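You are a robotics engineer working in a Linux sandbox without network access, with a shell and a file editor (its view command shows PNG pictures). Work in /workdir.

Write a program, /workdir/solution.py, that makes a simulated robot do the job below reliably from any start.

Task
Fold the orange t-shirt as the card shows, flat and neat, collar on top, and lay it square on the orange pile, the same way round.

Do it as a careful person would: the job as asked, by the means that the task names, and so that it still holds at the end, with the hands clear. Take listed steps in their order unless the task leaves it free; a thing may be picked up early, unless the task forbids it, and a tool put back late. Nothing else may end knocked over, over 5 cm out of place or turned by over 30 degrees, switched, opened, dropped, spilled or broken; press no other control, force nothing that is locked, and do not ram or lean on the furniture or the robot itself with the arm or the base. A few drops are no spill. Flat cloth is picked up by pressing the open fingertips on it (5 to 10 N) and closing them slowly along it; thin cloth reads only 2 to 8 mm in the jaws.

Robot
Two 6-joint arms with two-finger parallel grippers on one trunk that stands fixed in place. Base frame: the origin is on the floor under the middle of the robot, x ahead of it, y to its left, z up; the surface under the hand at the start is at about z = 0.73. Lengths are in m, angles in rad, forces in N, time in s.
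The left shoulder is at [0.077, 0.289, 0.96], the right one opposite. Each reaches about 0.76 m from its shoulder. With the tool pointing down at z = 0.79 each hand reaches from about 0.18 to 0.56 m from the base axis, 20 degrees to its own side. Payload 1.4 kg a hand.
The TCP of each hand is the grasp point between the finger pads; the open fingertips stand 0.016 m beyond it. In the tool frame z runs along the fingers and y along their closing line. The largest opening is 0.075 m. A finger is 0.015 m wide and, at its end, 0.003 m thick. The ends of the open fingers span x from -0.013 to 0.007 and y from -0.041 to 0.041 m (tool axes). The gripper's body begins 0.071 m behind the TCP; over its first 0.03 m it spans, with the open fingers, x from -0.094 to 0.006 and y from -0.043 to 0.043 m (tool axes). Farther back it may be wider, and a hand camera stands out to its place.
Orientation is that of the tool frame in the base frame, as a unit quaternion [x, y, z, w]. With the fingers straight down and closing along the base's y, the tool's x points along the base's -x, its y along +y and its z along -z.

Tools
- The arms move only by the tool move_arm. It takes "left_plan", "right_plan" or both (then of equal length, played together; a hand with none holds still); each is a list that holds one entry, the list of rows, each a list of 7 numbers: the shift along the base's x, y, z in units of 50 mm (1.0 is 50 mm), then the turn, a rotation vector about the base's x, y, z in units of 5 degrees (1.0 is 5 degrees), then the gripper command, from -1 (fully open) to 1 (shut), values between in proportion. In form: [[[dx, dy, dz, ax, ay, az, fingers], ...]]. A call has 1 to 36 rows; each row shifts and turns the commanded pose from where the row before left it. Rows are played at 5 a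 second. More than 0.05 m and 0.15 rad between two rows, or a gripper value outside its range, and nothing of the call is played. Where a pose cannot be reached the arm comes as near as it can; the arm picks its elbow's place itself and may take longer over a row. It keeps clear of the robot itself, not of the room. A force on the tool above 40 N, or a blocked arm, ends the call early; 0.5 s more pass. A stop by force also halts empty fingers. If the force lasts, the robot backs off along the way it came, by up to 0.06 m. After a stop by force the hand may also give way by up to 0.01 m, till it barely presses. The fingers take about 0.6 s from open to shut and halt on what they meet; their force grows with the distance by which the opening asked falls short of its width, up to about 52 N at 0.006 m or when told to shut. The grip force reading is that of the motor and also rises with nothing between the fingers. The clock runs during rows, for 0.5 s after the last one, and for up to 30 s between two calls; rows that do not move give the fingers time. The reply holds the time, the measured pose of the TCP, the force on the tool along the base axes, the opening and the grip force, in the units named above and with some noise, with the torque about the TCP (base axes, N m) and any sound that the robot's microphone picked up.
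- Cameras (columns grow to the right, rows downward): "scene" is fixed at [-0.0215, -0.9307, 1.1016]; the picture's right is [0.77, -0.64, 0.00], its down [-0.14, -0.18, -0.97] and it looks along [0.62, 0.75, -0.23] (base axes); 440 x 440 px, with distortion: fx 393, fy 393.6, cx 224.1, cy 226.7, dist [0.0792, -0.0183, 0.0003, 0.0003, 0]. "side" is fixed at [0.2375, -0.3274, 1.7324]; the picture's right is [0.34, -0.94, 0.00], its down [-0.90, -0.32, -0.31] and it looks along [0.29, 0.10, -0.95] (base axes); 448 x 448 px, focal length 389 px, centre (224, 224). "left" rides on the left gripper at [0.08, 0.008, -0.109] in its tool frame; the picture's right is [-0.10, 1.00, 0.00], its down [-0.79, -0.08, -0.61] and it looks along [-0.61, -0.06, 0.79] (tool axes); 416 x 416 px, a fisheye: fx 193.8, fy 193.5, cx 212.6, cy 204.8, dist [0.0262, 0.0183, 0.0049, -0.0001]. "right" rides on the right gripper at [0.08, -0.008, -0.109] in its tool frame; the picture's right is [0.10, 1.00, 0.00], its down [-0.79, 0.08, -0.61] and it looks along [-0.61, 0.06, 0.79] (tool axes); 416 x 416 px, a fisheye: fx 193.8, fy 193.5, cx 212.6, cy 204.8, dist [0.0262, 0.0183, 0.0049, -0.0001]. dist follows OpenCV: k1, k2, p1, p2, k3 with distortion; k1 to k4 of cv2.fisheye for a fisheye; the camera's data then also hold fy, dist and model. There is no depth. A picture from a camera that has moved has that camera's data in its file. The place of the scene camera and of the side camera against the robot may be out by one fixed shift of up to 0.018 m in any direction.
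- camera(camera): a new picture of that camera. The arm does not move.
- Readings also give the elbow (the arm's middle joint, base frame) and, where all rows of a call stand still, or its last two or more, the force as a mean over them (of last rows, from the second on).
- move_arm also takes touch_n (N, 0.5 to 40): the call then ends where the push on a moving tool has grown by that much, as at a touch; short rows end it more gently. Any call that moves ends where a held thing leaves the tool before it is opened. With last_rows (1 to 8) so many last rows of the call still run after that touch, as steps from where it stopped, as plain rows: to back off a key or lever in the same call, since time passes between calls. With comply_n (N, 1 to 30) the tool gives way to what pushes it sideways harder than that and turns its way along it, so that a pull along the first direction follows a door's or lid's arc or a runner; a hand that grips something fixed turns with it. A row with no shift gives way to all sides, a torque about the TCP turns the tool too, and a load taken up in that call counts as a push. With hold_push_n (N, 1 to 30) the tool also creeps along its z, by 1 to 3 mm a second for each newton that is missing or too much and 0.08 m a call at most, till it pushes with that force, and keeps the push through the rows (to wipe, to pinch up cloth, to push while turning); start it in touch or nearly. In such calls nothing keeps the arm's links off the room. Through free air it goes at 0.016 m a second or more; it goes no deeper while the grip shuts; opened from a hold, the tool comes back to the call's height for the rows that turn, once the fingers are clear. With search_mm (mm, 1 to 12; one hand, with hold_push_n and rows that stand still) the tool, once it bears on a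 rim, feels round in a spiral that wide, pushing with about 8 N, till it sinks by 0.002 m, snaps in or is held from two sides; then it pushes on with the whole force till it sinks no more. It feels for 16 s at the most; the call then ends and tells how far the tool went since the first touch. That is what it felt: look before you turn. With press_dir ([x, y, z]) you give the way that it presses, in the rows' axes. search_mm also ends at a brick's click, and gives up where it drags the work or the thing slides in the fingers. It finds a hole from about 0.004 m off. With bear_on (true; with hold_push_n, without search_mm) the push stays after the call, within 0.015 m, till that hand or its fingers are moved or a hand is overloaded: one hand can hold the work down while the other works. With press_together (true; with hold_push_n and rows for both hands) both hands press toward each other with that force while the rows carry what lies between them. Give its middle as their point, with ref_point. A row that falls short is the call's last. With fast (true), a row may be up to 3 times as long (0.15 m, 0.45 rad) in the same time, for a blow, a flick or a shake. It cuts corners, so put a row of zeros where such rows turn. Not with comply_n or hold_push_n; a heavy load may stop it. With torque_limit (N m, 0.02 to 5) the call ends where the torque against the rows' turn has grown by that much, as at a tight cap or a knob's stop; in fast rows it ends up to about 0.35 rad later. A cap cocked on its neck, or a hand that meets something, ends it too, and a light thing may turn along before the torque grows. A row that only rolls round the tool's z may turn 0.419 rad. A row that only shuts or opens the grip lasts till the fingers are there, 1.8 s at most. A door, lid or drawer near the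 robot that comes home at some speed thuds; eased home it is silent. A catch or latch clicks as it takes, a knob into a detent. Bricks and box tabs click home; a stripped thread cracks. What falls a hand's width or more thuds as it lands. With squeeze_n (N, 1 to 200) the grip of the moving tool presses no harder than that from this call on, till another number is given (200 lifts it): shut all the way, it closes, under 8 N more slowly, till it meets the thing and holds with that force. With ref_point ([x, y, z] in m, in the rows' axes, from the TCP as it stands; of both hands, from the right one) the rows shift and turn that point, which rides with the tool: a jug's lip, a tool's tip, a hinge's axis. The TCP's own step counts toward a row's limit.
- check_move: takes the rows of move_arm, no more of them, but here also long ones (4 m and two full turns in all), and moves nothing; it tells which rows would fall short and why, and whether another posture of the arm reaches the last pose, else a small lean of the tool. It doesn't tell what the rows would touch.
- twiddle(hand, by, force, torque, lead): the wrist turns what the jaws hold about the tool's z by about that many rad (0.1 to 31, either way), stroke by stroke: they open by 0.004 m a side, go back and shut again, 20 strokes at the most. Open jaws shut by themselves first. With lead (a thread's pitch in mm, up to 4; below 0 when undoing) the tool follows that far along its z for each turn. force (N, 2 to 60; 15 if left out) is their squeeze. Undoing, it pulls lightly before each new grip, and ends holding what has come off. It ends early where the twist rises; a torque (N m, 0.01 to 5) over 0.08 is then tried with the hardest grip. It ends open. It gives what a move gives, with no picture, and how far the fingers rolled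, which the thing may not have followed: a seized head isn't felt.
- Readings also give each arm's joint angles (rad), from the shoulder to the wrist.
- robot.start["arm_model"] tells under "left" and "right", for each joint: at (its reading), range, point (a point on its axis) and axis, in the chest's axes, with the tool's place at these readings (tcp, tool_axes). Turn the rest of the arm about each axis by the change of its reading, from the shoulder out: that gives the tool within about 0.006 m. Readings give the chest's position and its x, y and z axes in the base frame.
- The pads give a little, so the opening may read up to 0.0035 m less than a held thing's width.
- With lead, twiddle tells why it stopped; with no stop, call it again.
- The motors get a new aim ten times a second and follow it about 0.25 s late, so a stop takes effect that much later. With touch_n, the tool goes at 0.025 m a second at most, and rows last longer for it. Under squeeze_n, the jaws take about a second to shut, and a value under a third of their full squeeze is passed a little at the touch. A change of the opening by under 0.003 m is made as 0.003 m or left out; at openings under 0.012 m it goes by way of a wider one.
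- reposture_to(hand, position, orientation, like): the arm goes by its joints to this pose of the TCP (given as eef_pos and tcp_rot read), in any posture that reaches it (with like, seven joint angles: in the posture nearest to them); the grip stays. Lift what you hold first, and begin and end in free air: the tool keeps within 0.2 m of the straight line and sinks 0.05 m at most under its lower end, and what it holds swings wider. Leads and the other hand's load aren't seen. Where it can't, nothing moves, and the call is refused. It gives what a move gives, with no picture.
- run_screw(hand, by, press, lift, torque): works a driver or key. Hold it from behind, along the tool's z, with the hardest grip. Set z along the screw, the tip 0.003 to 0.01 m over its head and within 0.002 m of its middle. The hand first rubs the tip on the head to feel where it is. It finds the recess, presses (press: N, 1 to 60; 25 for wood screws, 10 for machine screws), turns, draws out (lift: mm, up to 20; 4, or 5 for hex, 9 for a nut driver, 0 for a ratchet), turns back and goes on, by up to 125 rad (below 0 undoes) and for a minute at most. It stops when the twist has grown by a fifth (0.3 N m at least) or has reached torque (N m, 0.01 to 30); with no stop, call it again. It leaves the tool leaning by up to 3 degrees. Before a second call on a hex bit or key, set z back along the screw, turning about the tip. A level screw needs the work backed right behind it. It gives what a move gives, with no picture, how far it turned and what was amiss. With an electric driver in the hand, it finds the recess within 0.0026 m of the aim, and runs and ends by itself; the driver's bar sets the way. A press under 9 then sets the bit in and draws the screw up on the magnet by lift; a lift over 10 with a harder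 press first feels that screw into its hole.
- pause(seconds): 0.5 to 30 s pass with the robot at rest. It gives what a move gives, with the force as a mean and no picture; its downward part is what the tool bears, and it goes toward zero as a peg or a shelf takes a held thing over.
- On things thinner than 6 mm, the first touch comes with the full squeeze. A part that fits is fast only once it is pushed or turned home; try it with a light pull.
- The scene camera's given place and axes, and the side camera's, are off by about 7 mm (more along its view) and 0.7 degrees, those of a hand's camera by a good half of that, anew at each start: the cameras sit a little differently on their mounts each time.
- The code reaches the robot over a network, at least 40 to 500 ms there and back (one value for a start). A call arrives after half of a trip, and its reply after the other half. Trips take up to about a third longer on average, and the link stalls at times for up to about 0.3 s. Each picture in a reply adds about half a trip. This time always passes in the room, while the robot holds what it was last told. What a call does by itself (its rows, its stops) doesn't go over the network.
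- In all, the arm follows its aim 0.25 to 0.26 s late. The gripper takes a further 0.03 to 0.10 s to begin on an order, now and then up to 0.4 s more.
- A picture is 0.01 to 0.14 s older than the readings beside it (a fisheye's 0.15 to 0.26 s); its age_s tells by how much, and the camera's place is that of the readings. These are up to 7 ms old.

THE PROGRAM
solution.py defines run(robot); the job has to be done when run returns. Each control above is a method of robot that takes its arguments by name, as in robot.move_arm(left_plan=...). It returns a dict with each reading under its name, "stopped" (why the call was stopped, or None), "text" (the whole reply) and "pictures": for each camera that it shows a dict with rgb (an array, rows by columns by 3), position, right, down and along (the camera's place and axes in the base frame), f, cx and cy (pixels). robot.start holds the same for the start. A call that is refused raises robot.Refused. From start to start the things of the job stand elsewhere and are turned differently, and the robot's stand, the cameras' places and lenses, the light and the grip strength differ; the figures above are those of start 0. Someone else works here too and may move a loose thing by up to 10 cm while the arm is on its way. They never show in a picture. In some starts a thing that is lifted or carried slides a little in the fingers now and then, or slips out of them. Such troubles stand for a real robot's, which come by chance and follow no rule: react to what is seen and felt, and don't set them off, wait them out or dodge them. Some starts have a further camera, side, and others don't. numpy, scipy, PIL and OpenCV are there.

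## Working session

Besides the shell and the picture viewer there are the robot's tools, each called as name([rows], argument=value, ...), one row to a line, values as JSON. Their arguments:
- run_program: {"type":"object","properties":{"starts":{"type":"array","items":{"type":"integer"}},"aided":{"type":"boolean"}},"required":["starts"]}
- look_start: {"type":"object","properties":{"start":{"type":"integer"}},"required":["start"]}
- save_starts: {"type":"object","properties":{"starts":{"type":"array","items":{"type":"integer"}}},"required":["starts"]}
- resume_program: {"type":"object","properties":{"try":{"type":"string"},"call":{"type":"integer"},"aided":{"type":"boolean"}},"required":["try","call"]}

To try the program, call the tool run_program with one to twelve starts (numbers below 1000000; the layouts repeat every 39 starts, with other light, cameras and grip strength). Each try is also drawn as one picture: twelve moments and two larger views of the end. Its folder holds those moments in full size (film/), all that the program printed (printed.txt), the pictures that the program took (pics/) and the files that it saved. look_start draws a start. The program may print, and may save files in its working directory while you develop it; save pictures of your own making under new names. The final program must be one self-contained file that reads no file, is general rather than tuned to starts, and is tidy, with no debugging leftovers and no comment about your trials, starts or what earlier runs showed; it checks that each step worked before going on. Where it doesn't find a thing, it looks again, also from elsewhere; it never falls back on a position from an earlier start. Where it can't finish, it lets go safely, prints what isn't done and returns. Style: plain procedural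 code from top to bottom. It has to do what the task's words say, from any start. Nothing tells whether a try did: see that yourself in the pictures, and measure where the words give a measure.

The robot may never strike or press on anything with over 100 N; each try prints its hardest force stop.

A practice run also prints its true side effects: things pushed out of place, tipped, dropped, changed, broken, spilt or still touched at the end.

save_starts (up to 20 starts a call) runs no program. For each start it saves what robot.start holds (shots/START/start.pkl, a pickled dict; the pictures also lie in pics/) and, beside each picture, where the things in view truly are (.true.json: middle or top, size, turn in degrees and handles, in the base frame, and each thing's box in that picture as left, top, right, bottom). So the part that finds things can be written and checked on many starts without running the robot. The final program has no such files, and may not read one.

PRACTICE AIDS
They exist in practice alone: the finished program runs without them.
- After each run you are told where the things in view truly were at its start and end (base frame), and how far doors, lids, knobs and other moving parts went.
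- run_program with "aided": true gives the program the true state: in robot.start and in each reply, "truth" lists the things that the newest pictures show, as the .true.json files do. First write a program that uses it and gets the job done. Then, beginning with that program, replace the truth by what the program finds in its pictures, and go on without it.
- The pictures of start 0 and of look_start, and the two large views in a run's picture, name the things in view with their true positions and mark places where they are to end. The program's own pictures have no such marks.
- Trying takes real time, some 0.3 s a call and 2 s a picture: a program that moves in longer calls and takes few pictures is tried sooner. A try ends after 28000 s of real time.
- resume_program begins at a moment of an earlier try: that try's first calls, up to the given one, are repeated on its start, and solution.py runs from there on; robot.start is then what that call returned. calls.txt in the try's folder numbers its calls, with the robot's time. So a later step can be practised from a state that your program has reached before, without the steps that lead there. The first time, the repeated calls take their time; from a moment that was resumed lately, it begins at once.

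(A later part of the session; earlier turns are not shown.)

```bash
cd /workdir && ls && ls src dev && cat src/a_core.py
```

```text
dev
pics
runs
shots
solution.py
src
src_014
start0
dev:
build.sh
cam.py
common.py
dbg.py
e1.py
e2.py
e3.py
e4.py
e5.py
e6.py
e7.py
e8.py
e9.py
e_cal.py
ends.py
fitcam.py
fitjoint.py
fitjoint2.py
gap.py
ghost.py
harness.py
kin.py
lag.py
lib.py
mock.py
off.py
pilefit.py
r1.py
rb.py
reach4.py
refit.py
rv.py
sh.sh
sheet.py
st.py
stack.py
stereo.py
sysid.py
t_cal.py
t_cal2.py
tips.py
tl.py
truths.py

src:
a_core.py
b_hands.py
c_job.py
"""Fold the orange t-shirt as the card shows and lay it on the orange pile."""
import re
from types import SimpleNamespace

import cv2
import numpy as np
from scipy.optimize import least_squares
from scipy.spatial.transform import Rotation as Rot

HANDS = ('left', 'right')
SIDE = {'left': 1, 'right': -1}
UP = np.array([0.0, 0.0, 1.0])
TABLE = 0.73
CLOTH = 0.003

# The arm: link lengths, and the wrist's centre and the fingertips in the tool frame.
SHOULDER_OUT, UPPER_ARM, FOREARM, WRIST_LINK, ELBOW_OFFSET = 0.02, 0.264, 0.2524, 0.074, 0.24
WRIST = np.array([-0.044, 0.0, -0.1666])
TIP = np.array([0.003, 0.0, 0.016])
OPEN_TIPS = np.array([[0.006, -0.0393, 0.016], [0.006, 0.0393, 0.016]])
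BODY = np.array([[x, y, -0.075] for x in (-0.094, 0.006) for y in (-0.043, 0.043)])
PLATE = 0.165, 0.89
WIDEST = 0.075
STIFFNESS = np.array([80, 80, 80, 20, 10, 10])
FRICTION = np.radians([0.3, 1.05, 0.85, 0.75, 0.5, 0.65])

# Half of the flat shirt's outline: along it from the middle of the hem, and across it.
HALF = [(0, 0.182), (0.296, 0.182), (0.282, 0.221), (0.383, 0.285), (0.451, 0.169),
        (0.489, 0.07), (0.5, 0.059), (0.489, 0.037)]
NECK, MIDDLE = 0.484, (0.25, 0)
OUTLINE = np.array(HALF + [(NECK, 0)] + [(x, -y) for x, y in HALF[::-1]])

# The outlines on the way to the card's size (LENGTH is from the fold to the neck), and the pile's.
HALF_WIDTH, LENGTH = 0.1015, 0.241
ONE_SIDE_IN = np.vstack([[(0, HALF_WIDTH + 0.002), (0.474, HALF_WIDTH + 0.002)], OUTLINE[5:]])
STRIP = np.vstack([[(0, HALF_WIDTH), (0.474, HALF_WIDTH)], OUTLINE[5:12], [(0.474, -HALF_WIDTH), (0, -HALF_WIDTH)]])
SQUARE = np.array([(-1, 1), (1, 1), (1, -1), (-1, -1)])
PACKET, PILE = SQUARE * [0.123, 0.1035], SQUARE * [0.1145, 0.102]
PILE_RIM, PILE_TOP = TABLE + 0.03, TABLE + 0.041

# What the jaws read at the least on cloth, and on both halves of the packet.
HELD, BOTH_HALVES = 0.0012, 0.0035

# The turn-over: the jaws' opening and the cloth that they gather, where along the pile the hands begin and end,
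# their height at the end, and how much further the left hand goes than the right.
OPEN_END, PLEAT = 0.06, 0.052
LAY_START, LAY_END, LAY_HEIGHT, SKEW = -0.13, 0.07, PILE_TOP + 0.023, 0.014
FLIP, HEM_OPEN, DRIFT, PAT = 0, 0.031, 0, 2

# The postures from which the flat shirt is seen: place of the left hand, yaw, tilt and the tilt's bearing.
POSTURES = ((0.31, 0.12, 0.84, 0, 0, 0), (0.43, 0.16, 0.86, 45, 12, -20), (0.56, 0.17, 1.05, 0, 50, -10),
            (0.58, 0.13, 0.86, -15, 35, -15), (0.46, 0.24, 0.88, -45, 0, 0), (0.31, 0.17, 0.87, -95, 0, 0),
            (0.42, 0.19, 0.97, -90, 15, -90))

# An arm's error: six joint offsets, four joints' sag per N m, a shift, and its camera's mount.
ERROR_MEAN = np.r_[0, -0.032, 0.04, 0, 0, 0, 0.0012, -0.0036, 0.0128, 0.018, 0, 0, 0.0025, 0, 0, 0, 0, -0.002, 0]
ERROR_SPREAD = np.r_[0.015, 0.025, 0.025, 0.06, 0.03, 0.04, 0.002, 0.002, 0.005, 0.008, 0.004, 0.008, 0.005,
                     [0.004] * 3, [0.006] * 3]

S = SimpleNamespace()


class Failed(Exception):
    """A step did not work and cannot be made good."""


    """A step has to begin anew, with a fresh look."""


# ---------------------------------------------------------------- the arms

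def unit(v):
    return np.asarray(v, float) / max(np.linalg.norm(v), 1e-9)


def turn(rotvec):
    return Rot.from_rotvec(rotvec).as_matrix()


def rotvec(matrix):
    return Rot.from_matrix(matrix).as_rotvec()


def tool(yaw=0.0, tilt=0.0, toward=0.0):
    """Fingers down and closing along y, turned by yaw, then tilted to point toward a bearing (degrees)."""
    a = np.radians(toward)
    lean = turn(np.radians(tilt) * np.array([np.sin(a), -np.cos(a), 0]))
    return lean @ turn(np.radians(yaw) * UP) @ np.diag([-1.0, 1.0, -1.0])


def bearing(hand, point):
    """The direction from the arm's base to a point, in degrees."""
    d = np.asarray(point)[:2] - S.base[hand][:2]
    return np.degrees(np.arctan2(d[1], d[0]))


def chain(hand, p, R):
    """The joints' places and axes at a TCP pose, and the room left to the arm's limits (m)."""
    wrist = p + R @ WRIST
    out = unit((wrist - S.base[hand]) * [1, 1, 0])
    pitch = np.cross(UP, out)
    link = unit(R[:, 2] - (R[:, 2] @ pitch) * pitch)
    shoulder = S.base[hand] + SHOULDER_OUT * out
    fourth = wrist - WRIST_LINK * link
    d = fourth - shoulder
    span = np.linalg.norm(d)
    cosine = (UPPER_ARM ** 2 + span ** 2 - FOREARM ** 2) / (2 * UPPER_ARM * span)
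    rise = np.arctan2(d[2], d @ out) + np.arccos(np.clip(cosine, -1, 1))
    elbow = shoulder + UPPER_ARM * (np.cos(rise) * out + np.sin(rise) * UP)
    fore = unit(fourth - elbow)
    bend = np.arctan2(np.cross(fore, link) @ pitch, fore @ link) - ELBOW_OFFSET
    across = np.cross(pitch, link)
    roll = np.arccos(np.clip(R[:, 0] @ across, -1, 1))
    room = min(UPPER_ARM + FOREARM - span, 0.15 * (1.536 - abs(bend)), 0.15 * (2.059 - roll))
    points = np.array([S.base[hand], shoulder, elbow, fourth, wrist, wrist])
    return points, np.array([UP, pitch, pitch, pitch, across, R[:, 2]]), room


def joint_basis(hand, p, R):
    """How each joint's offset and sag shifts and turns the tool at this pose (6 x 10)."""
    points, axes, _ = chain(hand, p, R)
    twists = np.hstack([np.cross(axes, p - points), axes])
    centres = np.array([(points[1] + points[2]) / 2, (points[2] + points[3]) / 2, points[4],
                        p + R @ [-0.04, 0, -0.08]])
    weights = -9.81 * np.outer([1.3, 1.0, 0.85, 0.7], UP)
    loads = [np.cross(centres[j - 1:] - points[j], weights[j - 1:]).sum(0) @ axes[j] for j in range(1, 5)]
    return np.vstack([twists, twists[1:5] * np.array(loads)[:, None]]).T


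def error_basis(hand, p, R):
    """The same, with shifts counted from the middle of the work, and a free shift (6 x 13)."""
    return np.hstack([joint_basis(hand, p, R) - S.middle[hand], np.eye(6, 3)])


def true_pose(hand, p, R):
    """Where the fingertips really are when the TCP reads p, R."""
    e = error_basis(hand, p, R) @ S.error[hand][:13]
    R = turn(e[3:]) @ R
    return p + e[:3] + R @ TIP, R


def read_pose(hand, tip, R):
    """What the TCP has to read for the fingertips to be at tip, R."""
    p, Q = np.asarray(tip, float) - R @ TIP, R
    for _ in range(2):
        e = error_basis(hand, p, Q) @ S.error[hand][:13]
        p, Q = np.asarray(tip) - R @ TIP - e[:3], turn(-e[3:]) @ R
    return p, Q


def room(hand, tip, R):
    """What a pose leaves to the arm's limits and, for the hand's body, wrist and camera, to the table and the robot."""
    parts = tip + (np.vstack([BODY, WRIST, S.mount[hand][0]]) - TIP) @ R.T
    clear = np.minimum(parts[:, 2] - TABLE, np.maximum(parts[:, 0] - PLATE[0], parts[:, 2] - PLATE[1]))
    return min(chain(hand, *read_pose(hand, tip, R))[2], (clear - [0, 0, 0, 0, 0.04, 0.02]).min())


def reachable(hand, tip, R, axes=None):
    """The orientation nearest to R in which the fingertips reach a place with room to spare."""
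    axes = [[np.cos(a), np.sin(a), 0] for a in np.radians(np.arange(0, 360, 30))] if axes is None else axes
    best = room(hand, tip, R), R
    for angle in np.radians(np.arange(3, 76, 3)):
        if best[0] < 0.018:
            options = [turn(angle * np.asarray(axis)) @ R for axis in axes]
            best = max([best] + [(room(hand, tip, Q), Q) for Q in options], key=lambda option: option[0])
    return best[1]


def reading(hand):
    return np.array(S.now[hand + '_eef_pos']), Rot.from_quat(S.now[hand + '_tcp_rot']).as_matrix()


def where(hand):
    return true_pose(hand, *reading(hand))


def width(hand):
    return S.now[hand + '_grip_width']


def begin(robot):
    S.robot, S.now, S.expected = robot, robot.start, None
    S.base, S.middle, S.mount, S.error, S.aim, S.opening, S.goal = ({} for _ in range(7))
    for hand in HANDS:
        model, picture = robot.start['arm_model'][hand], robot.start['pictures'][hand]
        S.base[hand] = np.array([*model['point'][0][:2], model['point'][1][2]]) + robot.start['chest position']
        S.middle[hand] = joint_basis(hand, np.array([0.35, 0.15 * SIDE[hand], 0.85]), tool())
        S.middle[hand][3:] = 0
        p, R = reading(hand)
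        S.mount[hand] = R.T @ (picture['position'] - p), R.T @ camera_axes(picture)
        S.error[hand] = ERROR_MEAN * 0
        S.aim[hand] = p, R
        S.opening[hand] = WIDEST
        S.goal[hand] = (*where(hand), WIDEST, 0.0)


def play(steps, fast=False):
    """Send each hand's list of (TCP place, orientation, opening) as rows. One stop is passed over, a second is not."""
    todo, stops = list(zip(*steps.values())), 0
    while todo:
        rows, owners = {hand: [] for hand in steps}, []
        for index, poses in enumerate(todo):
            shifts = [np.r_[(p - S.aim[hand][0]) / 0.05, np.degrees(rotvec(R @ S.aim[hand][1].T)) / 5]
                      for hand, (p, R, _) in zip(steps, poses)]
            size = max(max(np.linalg.norm(d[:3]) / 0.99, np.linalg.norm(d[3:]) / 1.7) for d in shifts)
            parts = 1 + int(size / (3 if fast else 1))
            if len(owners) + parts > 36:
                break
            owners += [index] * parts
            for hand, shift, (p, R, opening) in zip(steps, shifts, poses):
                rows[hand] += [[*map(float, shift / parts), float(np.clip(1 - 2 * opening / WIDEST, -1, 1))]] * parts
                S.aim[hand], S.opening[hand] = (p, R), opening
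        S.now = S.robot.move_arm(fast=fast, **{hand + '_plan': [rows[hand]] for hand in steps})
        for hand in steps:
            if S.now['stopped'] or hand + ' hand out of reach' in S.now['text']:
                S.aim[hand] = reading(hand)
        stopped = re.search(r'stopped in row (\d+)', S.now['text'])
        if stopped and 'left the tool' not in S.now['text']:
            stops += 1
        if stops > 1:
            raise Failed('an arm was stopped: ' + S.now['stopped'])
        todo = todo[owners[min(int(stopped.group(1)), len(owners)) - 1] + 1 if stopped else owners[-1] + 1:]


def jacobian(hand, p, R):
    points, axes, _ = chain(hand, p, R)
    return np.hstack([np.cross(axes, p - points), axes]).T


def joint_change(hand, old, new):
    """The change of the joint angles between two TCP poses that lie close together."""
    twist = np.r_[new[0] - old[0], rotvec(new[1] @ old[1].T)]
    return np.linalg.lstsq(jacobian(hand, *old), twist, rcond=1e-3)[0]


def give(hand, p, R, push):
    """How far the joints give way when the fingertips push down with a force."""
    points, axes, _ = chain(hand, p, R)
    return -push * np.cross(axes, p + R @ TIP - points)[:, 2] / STIFFNESS


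def move(paths, speed=0.22, rest=0):
    """Lead the fingertips through waypoints (place, orientation, opening, push); None keeps the last one's."""
    at, last, lead, bounds, steps = {}, {}, {}, {}, {}
    for hand in paths:
        at[hand], last[hand], steps[hand] = (*where(hand), S.opening[hand], S.goal[hand][3]), reading(hand), []
        lead[hand] = joint_change(hand, last[hand], S.aim[hand]) - give(hand, *last[hand], S.goal[hand][3])
        bounds[hand] = np.clip(lead[hand], -1.6 * FRICTION, -FRICTION), np.clip(lead[hand], FRICTION, 1.6 * FRICTION)
    for waypoints in zip(*paths.values()):
        for hand, given in zip(paths, waypoints):
            tip, R, opening, push = (old if new is None else np.asarray(new, float)
                                     for old, new in zip(S.goal[hand], (*given, None, None, None)))
            S.goal[hand] = tip, reachable(hand, tip, R), opening, push
        spin = {hand: rotvec(S.goal[hand][1] @ at[hand][1].T) for hand in paths}
        count = int(np.ceil(max(max(np.linalg.norm(S.goal[hand][0] - at[hand][0]) / (0.2 * speed),
                                    np.linalg.norm(spin[hand]) / max(0.13, 0.4 * speed),
                                    abs(S.goal[hand][3] - at[hand][3]) / 4.1, 1) for hand in paths)))
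        for hand in paths:
            (p0, R0, w0, f0), (p1, _, w1, f1) = at[hand], S.goal[hand]
            for t in np.arange(1, count + 1) / count:
                p, R = read_pose(hand, p0 + t * (p1 - p0), turn(t * spin[hand]) @ R0)
                lead[hand] = np.clip(lead[hand] + 2 * joint_change(hand, last[hand], (p, R)), *bounds[hand])
                ahead = jacobian(hand, p, R) @ (lead[hand] + give(hand, p, R, f0 + t * (f1 - f0)))
                steps[hand].append((p + ahead[:3], turn(ahead[3:]) @ R, float(w0 + t * (w1 - w0))))
                last[hand] = p, R
            at[hand] = S.goal[hand]
    for hand in paths:
        steps[hand] += steps[hand][-1:] * rest
    play(steps, speed > 0.25)


def settle(hands, tolerance=0.003, tries=2):
    """Work off what the soft joints leave between the fingertips and their goals."""
    for _ in range(tries):
        off = [hand for hand in hands if np.linalg.norm(where(hand)[0] - S.goal[hand][0]) > tolerance]
        if off:
            move({hand: [S.goal[hand]] for hand in off}, rest=1)


# ---------------------------------------------------------------- the cameras

def camera_axes(picture):
    return np.array([picture['right'], picture['down'], picture['along']]).T


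def lens_angle(picture, t):
    k = picture['dist']
    return 1 + t ** 2 * (k[0] + t ** 2 * (k[1] + t ** 2 * (k[2] + t ** 2 * k[3])))


def rays(picture, pixels):
    """Directions in the camera's frame through the pixels of a hand's fisheye."""
    d = (np.asarray(pixels, float) - [picture['cx'], picture['cy']]) / [picture['f'], picture['fy']]
    r = np.maximum(np.linalg.norm(d, axis=-1), 1e-9)
    t = r.copy()
    for _ in range(15):
        t = r / lens_angle(picture, t)
    return np.concatenate([d * (np.sin(t) / r)[..., None], np.cos(t)[..., None]], -1)


def pixels(picture, d):
    """Pixels of directions in the camera's frame."""
    r = np.maximum(np.hypot(d[..., 0], d[..., 1]), 1e-9)
    t = np.minimum(np.arctan2(r, d[..., 2]), 1.7)
    scale = (t * lens_angle(picture, t) / r)[..., None]
    return d[..., :2] * scale * [picture['f'], picture['fy']] + [picture['cx'], picture['cy']]


def orange(rgb):
    """How orange each pixel is: 0 for the table, 1 for cloth."""
    r, g, b = np.moveaxis(rgb.astype(np.float32), -1, 0)
    return np.clip(np.minimum.reduce([((r - b) / (r + 8) - 0.25) / 0.5, (r - 35) / 30, (r / (g + 1) - 1.0) / 0.3]), 0, 1)


def make_view(hand, picture):
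    """A hand's picture with its cloth, what the robot hides of the table, and the cloth's rim."""
    rgb = picture['rgb']
    cloth = orange(rgb)
    rows, columns = np.indices(cloth.shape)
    hidden = ((rgb.max(-1) < 75) & (cloth < 0.3)).astype(np.uint8)
    hidden = cv2.dilate(cv2.morphologyEx(hidden, cv2.MORPH_OPEN, np.ones((2, 2))), np.ones((7, 7))) > 0
    hidden |= np.hypot(columns - picture['cx'], rows - picture['cy']) > 1.11 * picture['f']
    hidden[:3] = hidden[-3:] = hidden[:, :3] = hidden[:, -3:] = True
    fine = (cv2.resize(cloth, None, fx=4, fy=4, interpolation=cv2.INTER_LINEAR) > 0.5).astype(np.uint8)
    contours = cv2.findContours(fine, cv2.RETR_EXTERNAL, cv2.CHAIN_APPROX_NONE)[0]
    rim = np.vstack([np.zeros((0, 2))] + [(c[::8, 0] + 0.5) / 4 for c in contours if cv2.contourArea(c) > 16 * 60])
    rim = rim[~hidden[rim[:, 1].astype(int), rim[:, 0].astype(int)]]
    R = camera_axes(picture) @ S.mount[hand][1].T
    R = Rot.from_matrix(R).as_matrix()
    p = picture['position'] - R @ S.mount[hand][0]
    return SimpleNamespace(hand=hand, picture=picture, cloth=cloth, hidden=hidden, rim=rays(picture, rim),
                           p=p, R=R, basis=error_basis(hand, p, R))


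def take(*hands):
    return [make_view(hand, S.robot.camera(camera=hand)['pictures'][hand]) for hand in hands]


def mount(hand, error):
    return S.mount[hand][0] + error[13:16], turn(error[16:19]) @ S.mount[hand][1]


def eye(view, error=None):
    """The true place and axes of the camera that took a view."""
    error = S.error[view.hand] if error is None else error
    e = view.basis @ error[:13]
    R = turn(e[3:]) @ view.R
    place, axes = mount(view.hand, error)
    return view.p + e[:3] + R @ place, R @ axes


def on_plane(place, directions, z):
    """Where rays meet a level plane, and how many radians of the view a metre there fills."""
    down = np.maximum(-directions[:, 2], 0.05)
    distance = (place[2] - z) / down
    return place[:2] + directions[:, :2] * distance[:, None], np.minimum(1, 1.5 * down) / distance


def rim_points(view, z=TABLE + CLOTH):
    place, axes = eye(view)
    return on_plane(place, view.rim @ axes.T, z)


def sample(view, image, points):
    """An image of the view looked up at points of the room (rows x columns x 3)."""
    place, axes = eye(view)
    uv = pixels(view.picture, (points - place) @ axes).astype(np.float32) - 0.5
    return cv2.remap(image, uv[..., 0], uv[..., 1], cv2.INTER_LINEAR, borderMode=cv2.BORDER_REPLICATE)


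def plan_view(views, xy, z=TABLE + CLOTH):
    """For a grid of points on a level plane: how orange the views show them, and whether any shows them."""
    points = np.concatenate([xy, np.full(xy.shape[:2] + (1,), z)], -1)
    total, weight = np.zeros(xy.shape[:2]), np.zeros(xy.shape[:2])
    for view in views:
        d = points - eye(view)[0]
        w = (1 - sample(view, view.hidden.astype(np.float32), points)) * (d[..., 2] / (d ** 2).sum(-1)) ** 4
        total += w * sample(view, view.cloth, points)
        weight += w
    return total / np.maximum(weight, 1e-9), weight > 1e-3


def grid(x0, x1, y0, y1, step):
    return np.stack(np.meshgrid(np.arange(x0, x1, step), np.arange(y0, y1, step), indexing='ij'), -1)


# ---------------------------------------------------------------- the flat shirt, and the arms' errors

def spin2(angle):
    return np.array([[np.cos(angle), -np.sin(angle)], [np.sin(angle), np.cos(angle)]])


def placed(frame, local):
    """Points of a frame (x, y, angle) on the table, in the base frame."""
    return np.asarray(local, float) @ spin2(frame[2]).T + frame[:2]


def local_to(frame, points):
    return (np.asarray(points, float) - frame[:2]) @ spin2(frame[2])


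def outline_distance(outline, points):
    """Signed distance of points from an outline; below 0 inside."""
    edges = np.roll(outline, -1, 0) - outline
    dx, dy = points[:, :1] - outline[:, 0], points[:, 1:] - outline[:, 1]
    t = np.clip((dx * edges[:, 0] + dy * edges[:, 1]) / (edges ** 2).sum(1), 0, 1)
    distance = np.sqrt(((dx - t * edges[:, 0]) ** 2 + (dy - t * edges[:, 1]) ** 2).min(1))
    crossed = ((dy < 0) != (dy < edges[:, 1])) & ((dx * edges[:, 1] - dy * edges[:, 0]) * edges[:, 1] < 0)
    return np.where(crossed.sum(1) % 2, -distance, distance)


def spot(views, outline, angles, z=TABLE + CLOTH, allowed=None):
    """The frame in which an outline best covers the orange in the views, and how well it does."""
    step, middle = 0.01, (outline.min(0) + outline.max(0)) / 2
    xy, patch = grid(-0.3, 1.2, -1.1, 1.0, step), grid(-0.4, 0.4001, -0.4, 0.4001, step)
    cloth, seen = plan_view(views, xy, z)
    evidence = np.where(seen, 2 * cloth - 1, 0).astype(np.float32)
    centres = xy[40:-40, 40:-40]
    best = (-np.inf, None)
    for angle in angles:
        d = outline_distance(outline, patch.reshape(-1, 2) @ spin2(angle) + middle).reshape(patch.shape[:2])
        template = np.where(d < 0, 1, np.where(d < 0.04, -1, 0)).astype(np.float32)
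        score = cv2.matchTemplate(evidence, template, cv2.TM_CCORR) / np.abs(template).sum()
        if allowed:
            score[~allowed(centres)] = -1
        i, j = np.unravel_index(score.argmax(), score.shape)
        if score[i, j] > best[0]:
            best = score[i, j], np.r_[centres[i, j] - spin2(angle) @ middle, angle]
    return best[1], best[0]


def rim_of(views, z):
    """The cloth's rim on a level plane as the views show it from fairly near."""
    points, fill = map(np.concatenate, zip(*[rim_points(view, z) for view in views]))
    return points[fill > 1.5]


def refine(points, outline, frame):
    """The frame in which an outline fits the rim points near it best."""
    for gate in (0.03, 0.015):
        near = points[np.abs(outline_distance(outline, local_to(frame, points))) < gate]
        if len(near) > 20:
            frame = least_squares(lambda f: outline_distance(outline, local_to(f, near)), frame,
                                  loss='cauchy', f_scale=gate / 5, x_scale=[1, 1, 4]).x
    return frame


def edge(points, a, b, gate=0.03):
    """The two ends of the straight edge that the rim shows near the line from a to b."""
    a, b = np.asarray(a, float), np.asarray(b, float)
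    along = unit(b - a)
    across = np.array([-along[1], along[0]])
    t, d = (points - a) @ along / np.linalg.norm(b - a), (points - a) @ across
    near = (t > 0) & (t < 1) & (np.abs(d) < gate)
    if near.sum() < 8:
        return np.array([a, b])
    t, d = t[near], d[near]
    ends = least_squares(lambda e: np.r_[e[0] + t * (e[1] - e[0]) - d, 0.2 * (e[1] - e[0])], [np.median(d)] * 2,
                         loss='cauchy', f_scale=0.003).x
    return np.array([a + ends[0] * across, b + ends[1] * across])


def find_fingertips(view):
    """The pixels of the two open fingertips in a view."""
    place, axes = S.mount[view.hand]
    found = []
    for u, v in np.round(pixels(view.picture, (OPEN_TIPS - place) @ axes)).astype(int):
        window = cv2.resize(view.picture['rgb'][v - 20:v + 20, u - 20:u + 20], None, fx=4, fy=4,
                            interpolation=cv2.INTER_CUBIC).max(-1).astype(float)
        dark = window < 0.5 * (np.percentile(window, 3) + np.percentile(window, 40))
        labels = cv2.connectedComponents(dark.astype(np.uint8))[1]
        rows, columns = np.nonzero(labels == np.bincount(np.r_[0, labels[-1][labels[-1] > 0]]).argmax())
        found.append(np.array([columns[rows <= rows.min() + 3].mean() + 0.5, rows.min()]) / 4 + [u - 20, v - 20])
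    return np.array(found)


def calibrate(views, frame):
    """Fit both arms' errors and the shirt's frame so that the views agree; return these and each view's miss."""
    tips = {hand: np.median([find_fingertips(v) for v in views if v.hand == hand], 0) for hand in HANDS}
    lens = {v.hand: v.picture for v in views}
    size = len(ERROR_MEAN)

    def errors(x):
        return dict(zip(HANDS, ERROR_MEAN + x[3:].reshape(2, size) * ERROR_SPREAD))

    def misses(x, rims):
        error, out = errors(x), []
        for view, rim in zip(views, rims):
            place, axes = eye(view, error[view.hand])
            points, fill = on_plane(place, rim @ axes.T, TABLE + CLOTH)
            out.append(np.array([outline_distance(OUTLINE, local_to(frame + 0.02 * x[:3], points)), np.minimum(0.3 * fill, 1.5)]))
        return out

    def residuals(x, rims, weights, scale):
        miss = np.hstack(misses(x, rims))[0] * weights
        out = [np.sign(miss) * np.sqrt(np.log1p((miss / scale) ** 2)) * scale / max(scale, 0.004), x[3:]]
        for hand, error in errors(x).items():
            place, axes = mount(hand, error)
            out.append((pixels(lens[hand], (OPEN_TIPS - place) @ axes) - tips[hand]).ravel() / 0.5)
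        return np.concatenate(out)

    x = np.zeros(3 + 2 * size)
    everything = [view.rim for view in views]
    for gate, scale, stride in ((0.09, 0.025, 6), (0.08, 0.015, 5), (0.04, 0.008, 4), (0.02, 0.004, 3), (0.012, 0.002, 2)):
        rims = [rim[(np.abs(miss) < gate) & (weight > 0.35)][::stride]
                for rim, (miss, weight) in zip(everything, misses(x, everything))]
        x = least_squares(residuals, x, args=(rims, np.hstack(misses(x, rims))[1], scale), max_nfev=10).x
    left = [np.abs(miss * weight)[np.abs(miss) < 0.04] for miss, weight in misses(x, everything)]
    return frame + 0.02 * x[:3], errors(x), np.array([np.median(m) if len(m) > 20 else np.nan for m in left])
```

```bash
cd /workdir && cat src/b_hands.py
```

```text
# ---------------------------------------------------------------- looking

def at_height(xy, z):
    return np.array([xy[0], xy[1], z])


def point(frame, u, v, z):
    return at_height(placed(frame, [u, v]), z)


def direction(frame, u, v):
    return at_height(spin2(frame[2]) @ [u, v], 0)


def frame_at(centre, angle, local_centre):
    return np.r_[np.asarray(centre) - spin2(angle) @ local_centre, angle]


def crossing(one, other):
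    """Where two lines, each given by two points, cross."""
    (a, b), (c, d) = np.asarray(one, float), np.asarray(other, float)
    return a + np.linalg.solve(np.array([b - a, c - d]).T, c - a)[0] * (b - a)


def beside(line, u):
    """How far across its frame a line lies at u."""
    return crossing(line, [(u, 0), (u, 1)])[1]


def facing(hand, lean=0.0, yaw=0.0):
    """Closing along x with the camera outboard, leaning toward the other hand, then turned by yaw (degrees)."""
    return tool(yaw - 90 * SIDE[hand], lean, yaw - 90 * SIDE[hand])


def tilted(R, degrees, onward):
    """R, tilted so that the fingers point that much further onward."""
    return turn(np.radians(degrees) * np.cross(onward, UP)) @ R


def raised(hand, z=0.82):
    """A waypoint straight above the fingertips."""
    return at_height(where(hand)[0], max(where(hand)[0][2], z)), None, None, 0


def survey():
    """Look at the flat shirt from many postures and learn the arms' errors from it; return its frame and the views."""
    for x, z in ((0.36, 0.99), (0.44, 1.05), (0.32, 1.08)):
        move({hand: [((x, 0.17 * s, z), tool(0, 10), WIDEST)] for hand, s in SIDE.items()}, rest=3)
        views = take(*HANDS)
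        frame, cover = spot(views, OUTLINE, np.radians(np.arange(-180, 180, 6)))
        if cover < 0.35:
            continue
        middle = np.clip(placed(frame, MIDDLE)[1], -0.1, 0.1)
        for x, y, z, yaw, tilt, toward in POSTURES:
            move({hand: [((x, middle + s * y, z), tool(s * yaw, tilt, s * toward))] for hand, s in SIDE.items()},
                 rest=3)
            views += take(*HANDS)
        frame, errors, misses = calibrate(views, frame)
        if np.sum(~(misses < 0.003)) < 2:
            S.error = errors
            return frame, views
    raise Failed('no flat shirt was found')


def look(centre):
    """Pictures of both hands from above a place on the table."""
    x = np.clip(centre[0], 0.3, 0.5)
    move({hand: [raised(hand), ((x, centre[1] + 0.19 * s, 0.97), facing(hand, 15), WIDEST)]
          for hand, s in SIDE.items()}, speed=0.24, rest=3)
    return take(*HANDS)


def near(centre, radius):
    return lambda xy: np.linalg.norm(xy - centre, axis=-1) < radius


def find(outline, guess, z):
    """Look for the shirt, of this outline, around a guess; return its frame and its rim in that frame."""
    centre, views = placed(guess, (outline.min(0) + outline.max(0)) / 2), []
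    for aside in ((0, 0), (-0.08, 0.06), (0.04, -0.08)):
        views += look(centre + aside)
        frame, cover = spot(views, outline, guess[2] + np.radians(np.arange(-40, 41, 4)), z, near(centre, 0.15))
        if cover > 0.65:
            rim = rim_of(views, z)
            frame = refine(rim, outline, frame)
            rim = local_to(frame, rim)
            S.expected = outline, frame, z
            return frame, rim[np.abs(outline_distance(outline, rim)) < 0.06]
    raise Failed('the shirt does not lie in the shape that it should have')


def look_right(places):
    """Pictures of the right hand, pointing down, from above these (place, yaw)."""
    views = []
    for xy, yaw in places:
        move({'right': [raised('right', 0.9), (at_height(xy, 0.985), tool(yaw), WIDEST)]}, rest=3)
        views += take('right')
    return views


def find_pile(views, shirt, radius):
    """The frame of the pile, which lies beyond a radius from the shirt; more pictures are taken where need be."""
    def apart(xy):
        return ~near(shirt, radius)(xy)

    for more in ([], [((0.36, -0.3), 0), ((0.4, -0.45), 0)], [((0.5, -0.35), -60), ((0.3, -0.5), -90)]):
        views = views + look_right(more)
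        frame, cover = spot(views, PILE, np.radians(np.arange(-44, 45, 4)), PILE_RIM, apart)
        if cover > 0.45:
            return refine(rim_of(views, PILE_RIM), PILE, frame)
    raise Failed('the pile was not found')


def agreement(views, outline, frame, z):
    """The share of the table beside an outline's edges, close to the hands, that the views show as it should be."""
    xy = grid(0.1, 0.9, -0.7, 0.7, 0.007)
    cloth, seen = plan_view(views, xy, z)
    use = seen & np.any([near(view.p[:2], 0.13)(xy) for view in views], 0)
    d = outline_distance(outline, local_to(frame, xy[use]))
    right = ((cloth[use] > 0.5) == (d < 0))[(np.abs(d) > 0.015) & (np.abs(d) < 0.06)]
    return right.mean() if len(right) > 50 else 1.0


# ---------------------------------------------------------------- handling cloth

def paths(*poses):
    """Each hand's waypoints out of a sequence of poses of both."""
    return {hand: [pose[hand] for pose in poses] for hand in poses[0]}


def touch_down(grips, opening, push):
    """Set the fingertips down at their (place, orientation) and press, unless the shirt has moved since the look."""
    move({hand: [(tip + 0.08 * UP, R, opening, 0)] for hand, (tip, R) in grips.items()}, rest=2)
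    if S.expected and agreement(take(*grips), *S.expected) < 0.85:
        raise Again('the shirt was not where it had been seen')
    S.expected = None
    move({hand: [(tip + z * UP,) for z in (0.035, 0.018, 0.013)] for hand, (tip, R) in grips.items()}, rest=1)
    settle(grips, 0.004, 1)
    if any(np.linalg.norm(where(hand)[0] - tip - 0.013 * UP) > 0.02 for hand, (tip, R) in grips.items()):
        raise Again('a hand did not get to the cloth')
    move({hand: [(tip + 0.006 * UP,), (tip,), (None, None, None, push)] for hand, (tip, R) in grips.items()}, rest=1)


def holding(least=HELD):
    return all(width(hand) > least for hand in HANDS)


def check_hold():
    if not holding():
        raise Failed('the shirt slipped out of the fingers')


def pinch(grips, opening, push=7, least=HELD, drift=None):
    """Press the open fingertips on the cloth, close them slowly along it while the hands drift, and lift a little."""
    touch_down(grips, opening, push)
    shares = (0.2, 0.4, 0.6, 0.8, 1, 1, 1)
    if drift is None:
        play({hand: [(S.aim[hand][0] - 0.0004 * (k % 2) * UP, S.aim[hand][1], (1 - t) * opening)
                     for k, t in enumerate(shares, 1)] for hand in grips})
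    else:
        move({hand: [(tip + min(1, t + 0.15) * drift - 0.0004 * (k % 2) * UP, R, (1 - t) * opening)
                     for k, t in enumerate((0.02, 0.15, 0.3, 0.45, 0.6, 0.75, 0.9, 1, 1, 1))]
              for hand, (tip, R) in grips.items()})
    tips = {hand: where(hand)[0] for hand in grips}
    move({hand: [(tip, None, 0, 2), (tip + 0.002 * UP, None, 0, 0), (tip + 0.006 * UP,), (tip + 0.018 * UP,)]
          for hand, tip in tips.items()}, rest=1)
    if not holding(least):
        move({hand: [(tip + 0.006 * UP,), (None, None, opening / 2), (None, None, opening), (tip + 0.04 * UP,)]
              for hand, tip in tips.items()}, speed=0.1)
        raise Again('the fingers did not get hold of the cloth')


def grip_span():
    """The place midway between the hands, and half their distance."""
    left, right = where('left')[0][:2], where('right')[0][:2]
    return (left + right) / 2, np.linalg.norm(left - right) / 2


def let_go(onward, opening, sweep):
    """Open with the trailing finger at rest, let it sweep the pinched edge onward, and lift the fingers clear."""
    ways = {}
    for hand in HANDS:
        tip, R = S.goal[hand][:2]
        aside = R[:, 1] * np.sign(R[:, 1] @ onward) * opening / 2
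        for angle in np.radians(np.arange(0, 80, 5)):
            end = tip + aside + (turn(SIDE[hand] * angle * UP) * (sweep + opening / 2) - np.eye(3) * opening / 2) @ onward
            if room(hand, end, reachable(hand, end, R)) > 0.002:
                break
        ways[hand] = [(tip + t * aside, R, t * opening, 0) for t in (0.35, 0.7, 1)]
        ways[hand] += [(end + z * UP,) for z in (0, 0.01, 0.06)]
    move(ways, speed=0.09)


def slide(frame, middle, stops, spots, z, lean=0.0):
    """Slide the cloth under shut fingertips at its spots (place, orientation), its middle going through stops."""
    def pose(hand, at):
        place, R = spots[hand]
        return point(at, *place, z), tilted(turn((at[2] - frame[2]) * UP) @ R, lean, [0, -SIDE[hand], 0])

    touch_down({hand: pose(hand, frame) for hand in spots}, 0, 4)
    last, frames = np.r_[placed(frame, middle), frame[2]], []
    for stop in np.array(stops):
        count = int(np.ceil(abs(stop[2] - last[2]) / 0.125 + 0.001))
        frames += [frame_at((x, y), angle, middle) for x, y, angle in np.linspace(last, stop, count + 1)[1:]]
        last = stop
    move({hand: [pose(hand, at) for at in frames] for hand in spots}, speed=0.18, rest=1)
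    tips = {hand: at_height(where(hand)[0], z) for hand in spots}
    move({hand: [(tip + 0.005 * UP, None, None, 0), (tip + 0.04 * UP,), (tip + [0, 0.05 * SIDE[hand], 0.07],)]
          for hand, tip in tips.items()})
    return frames[-1]
```

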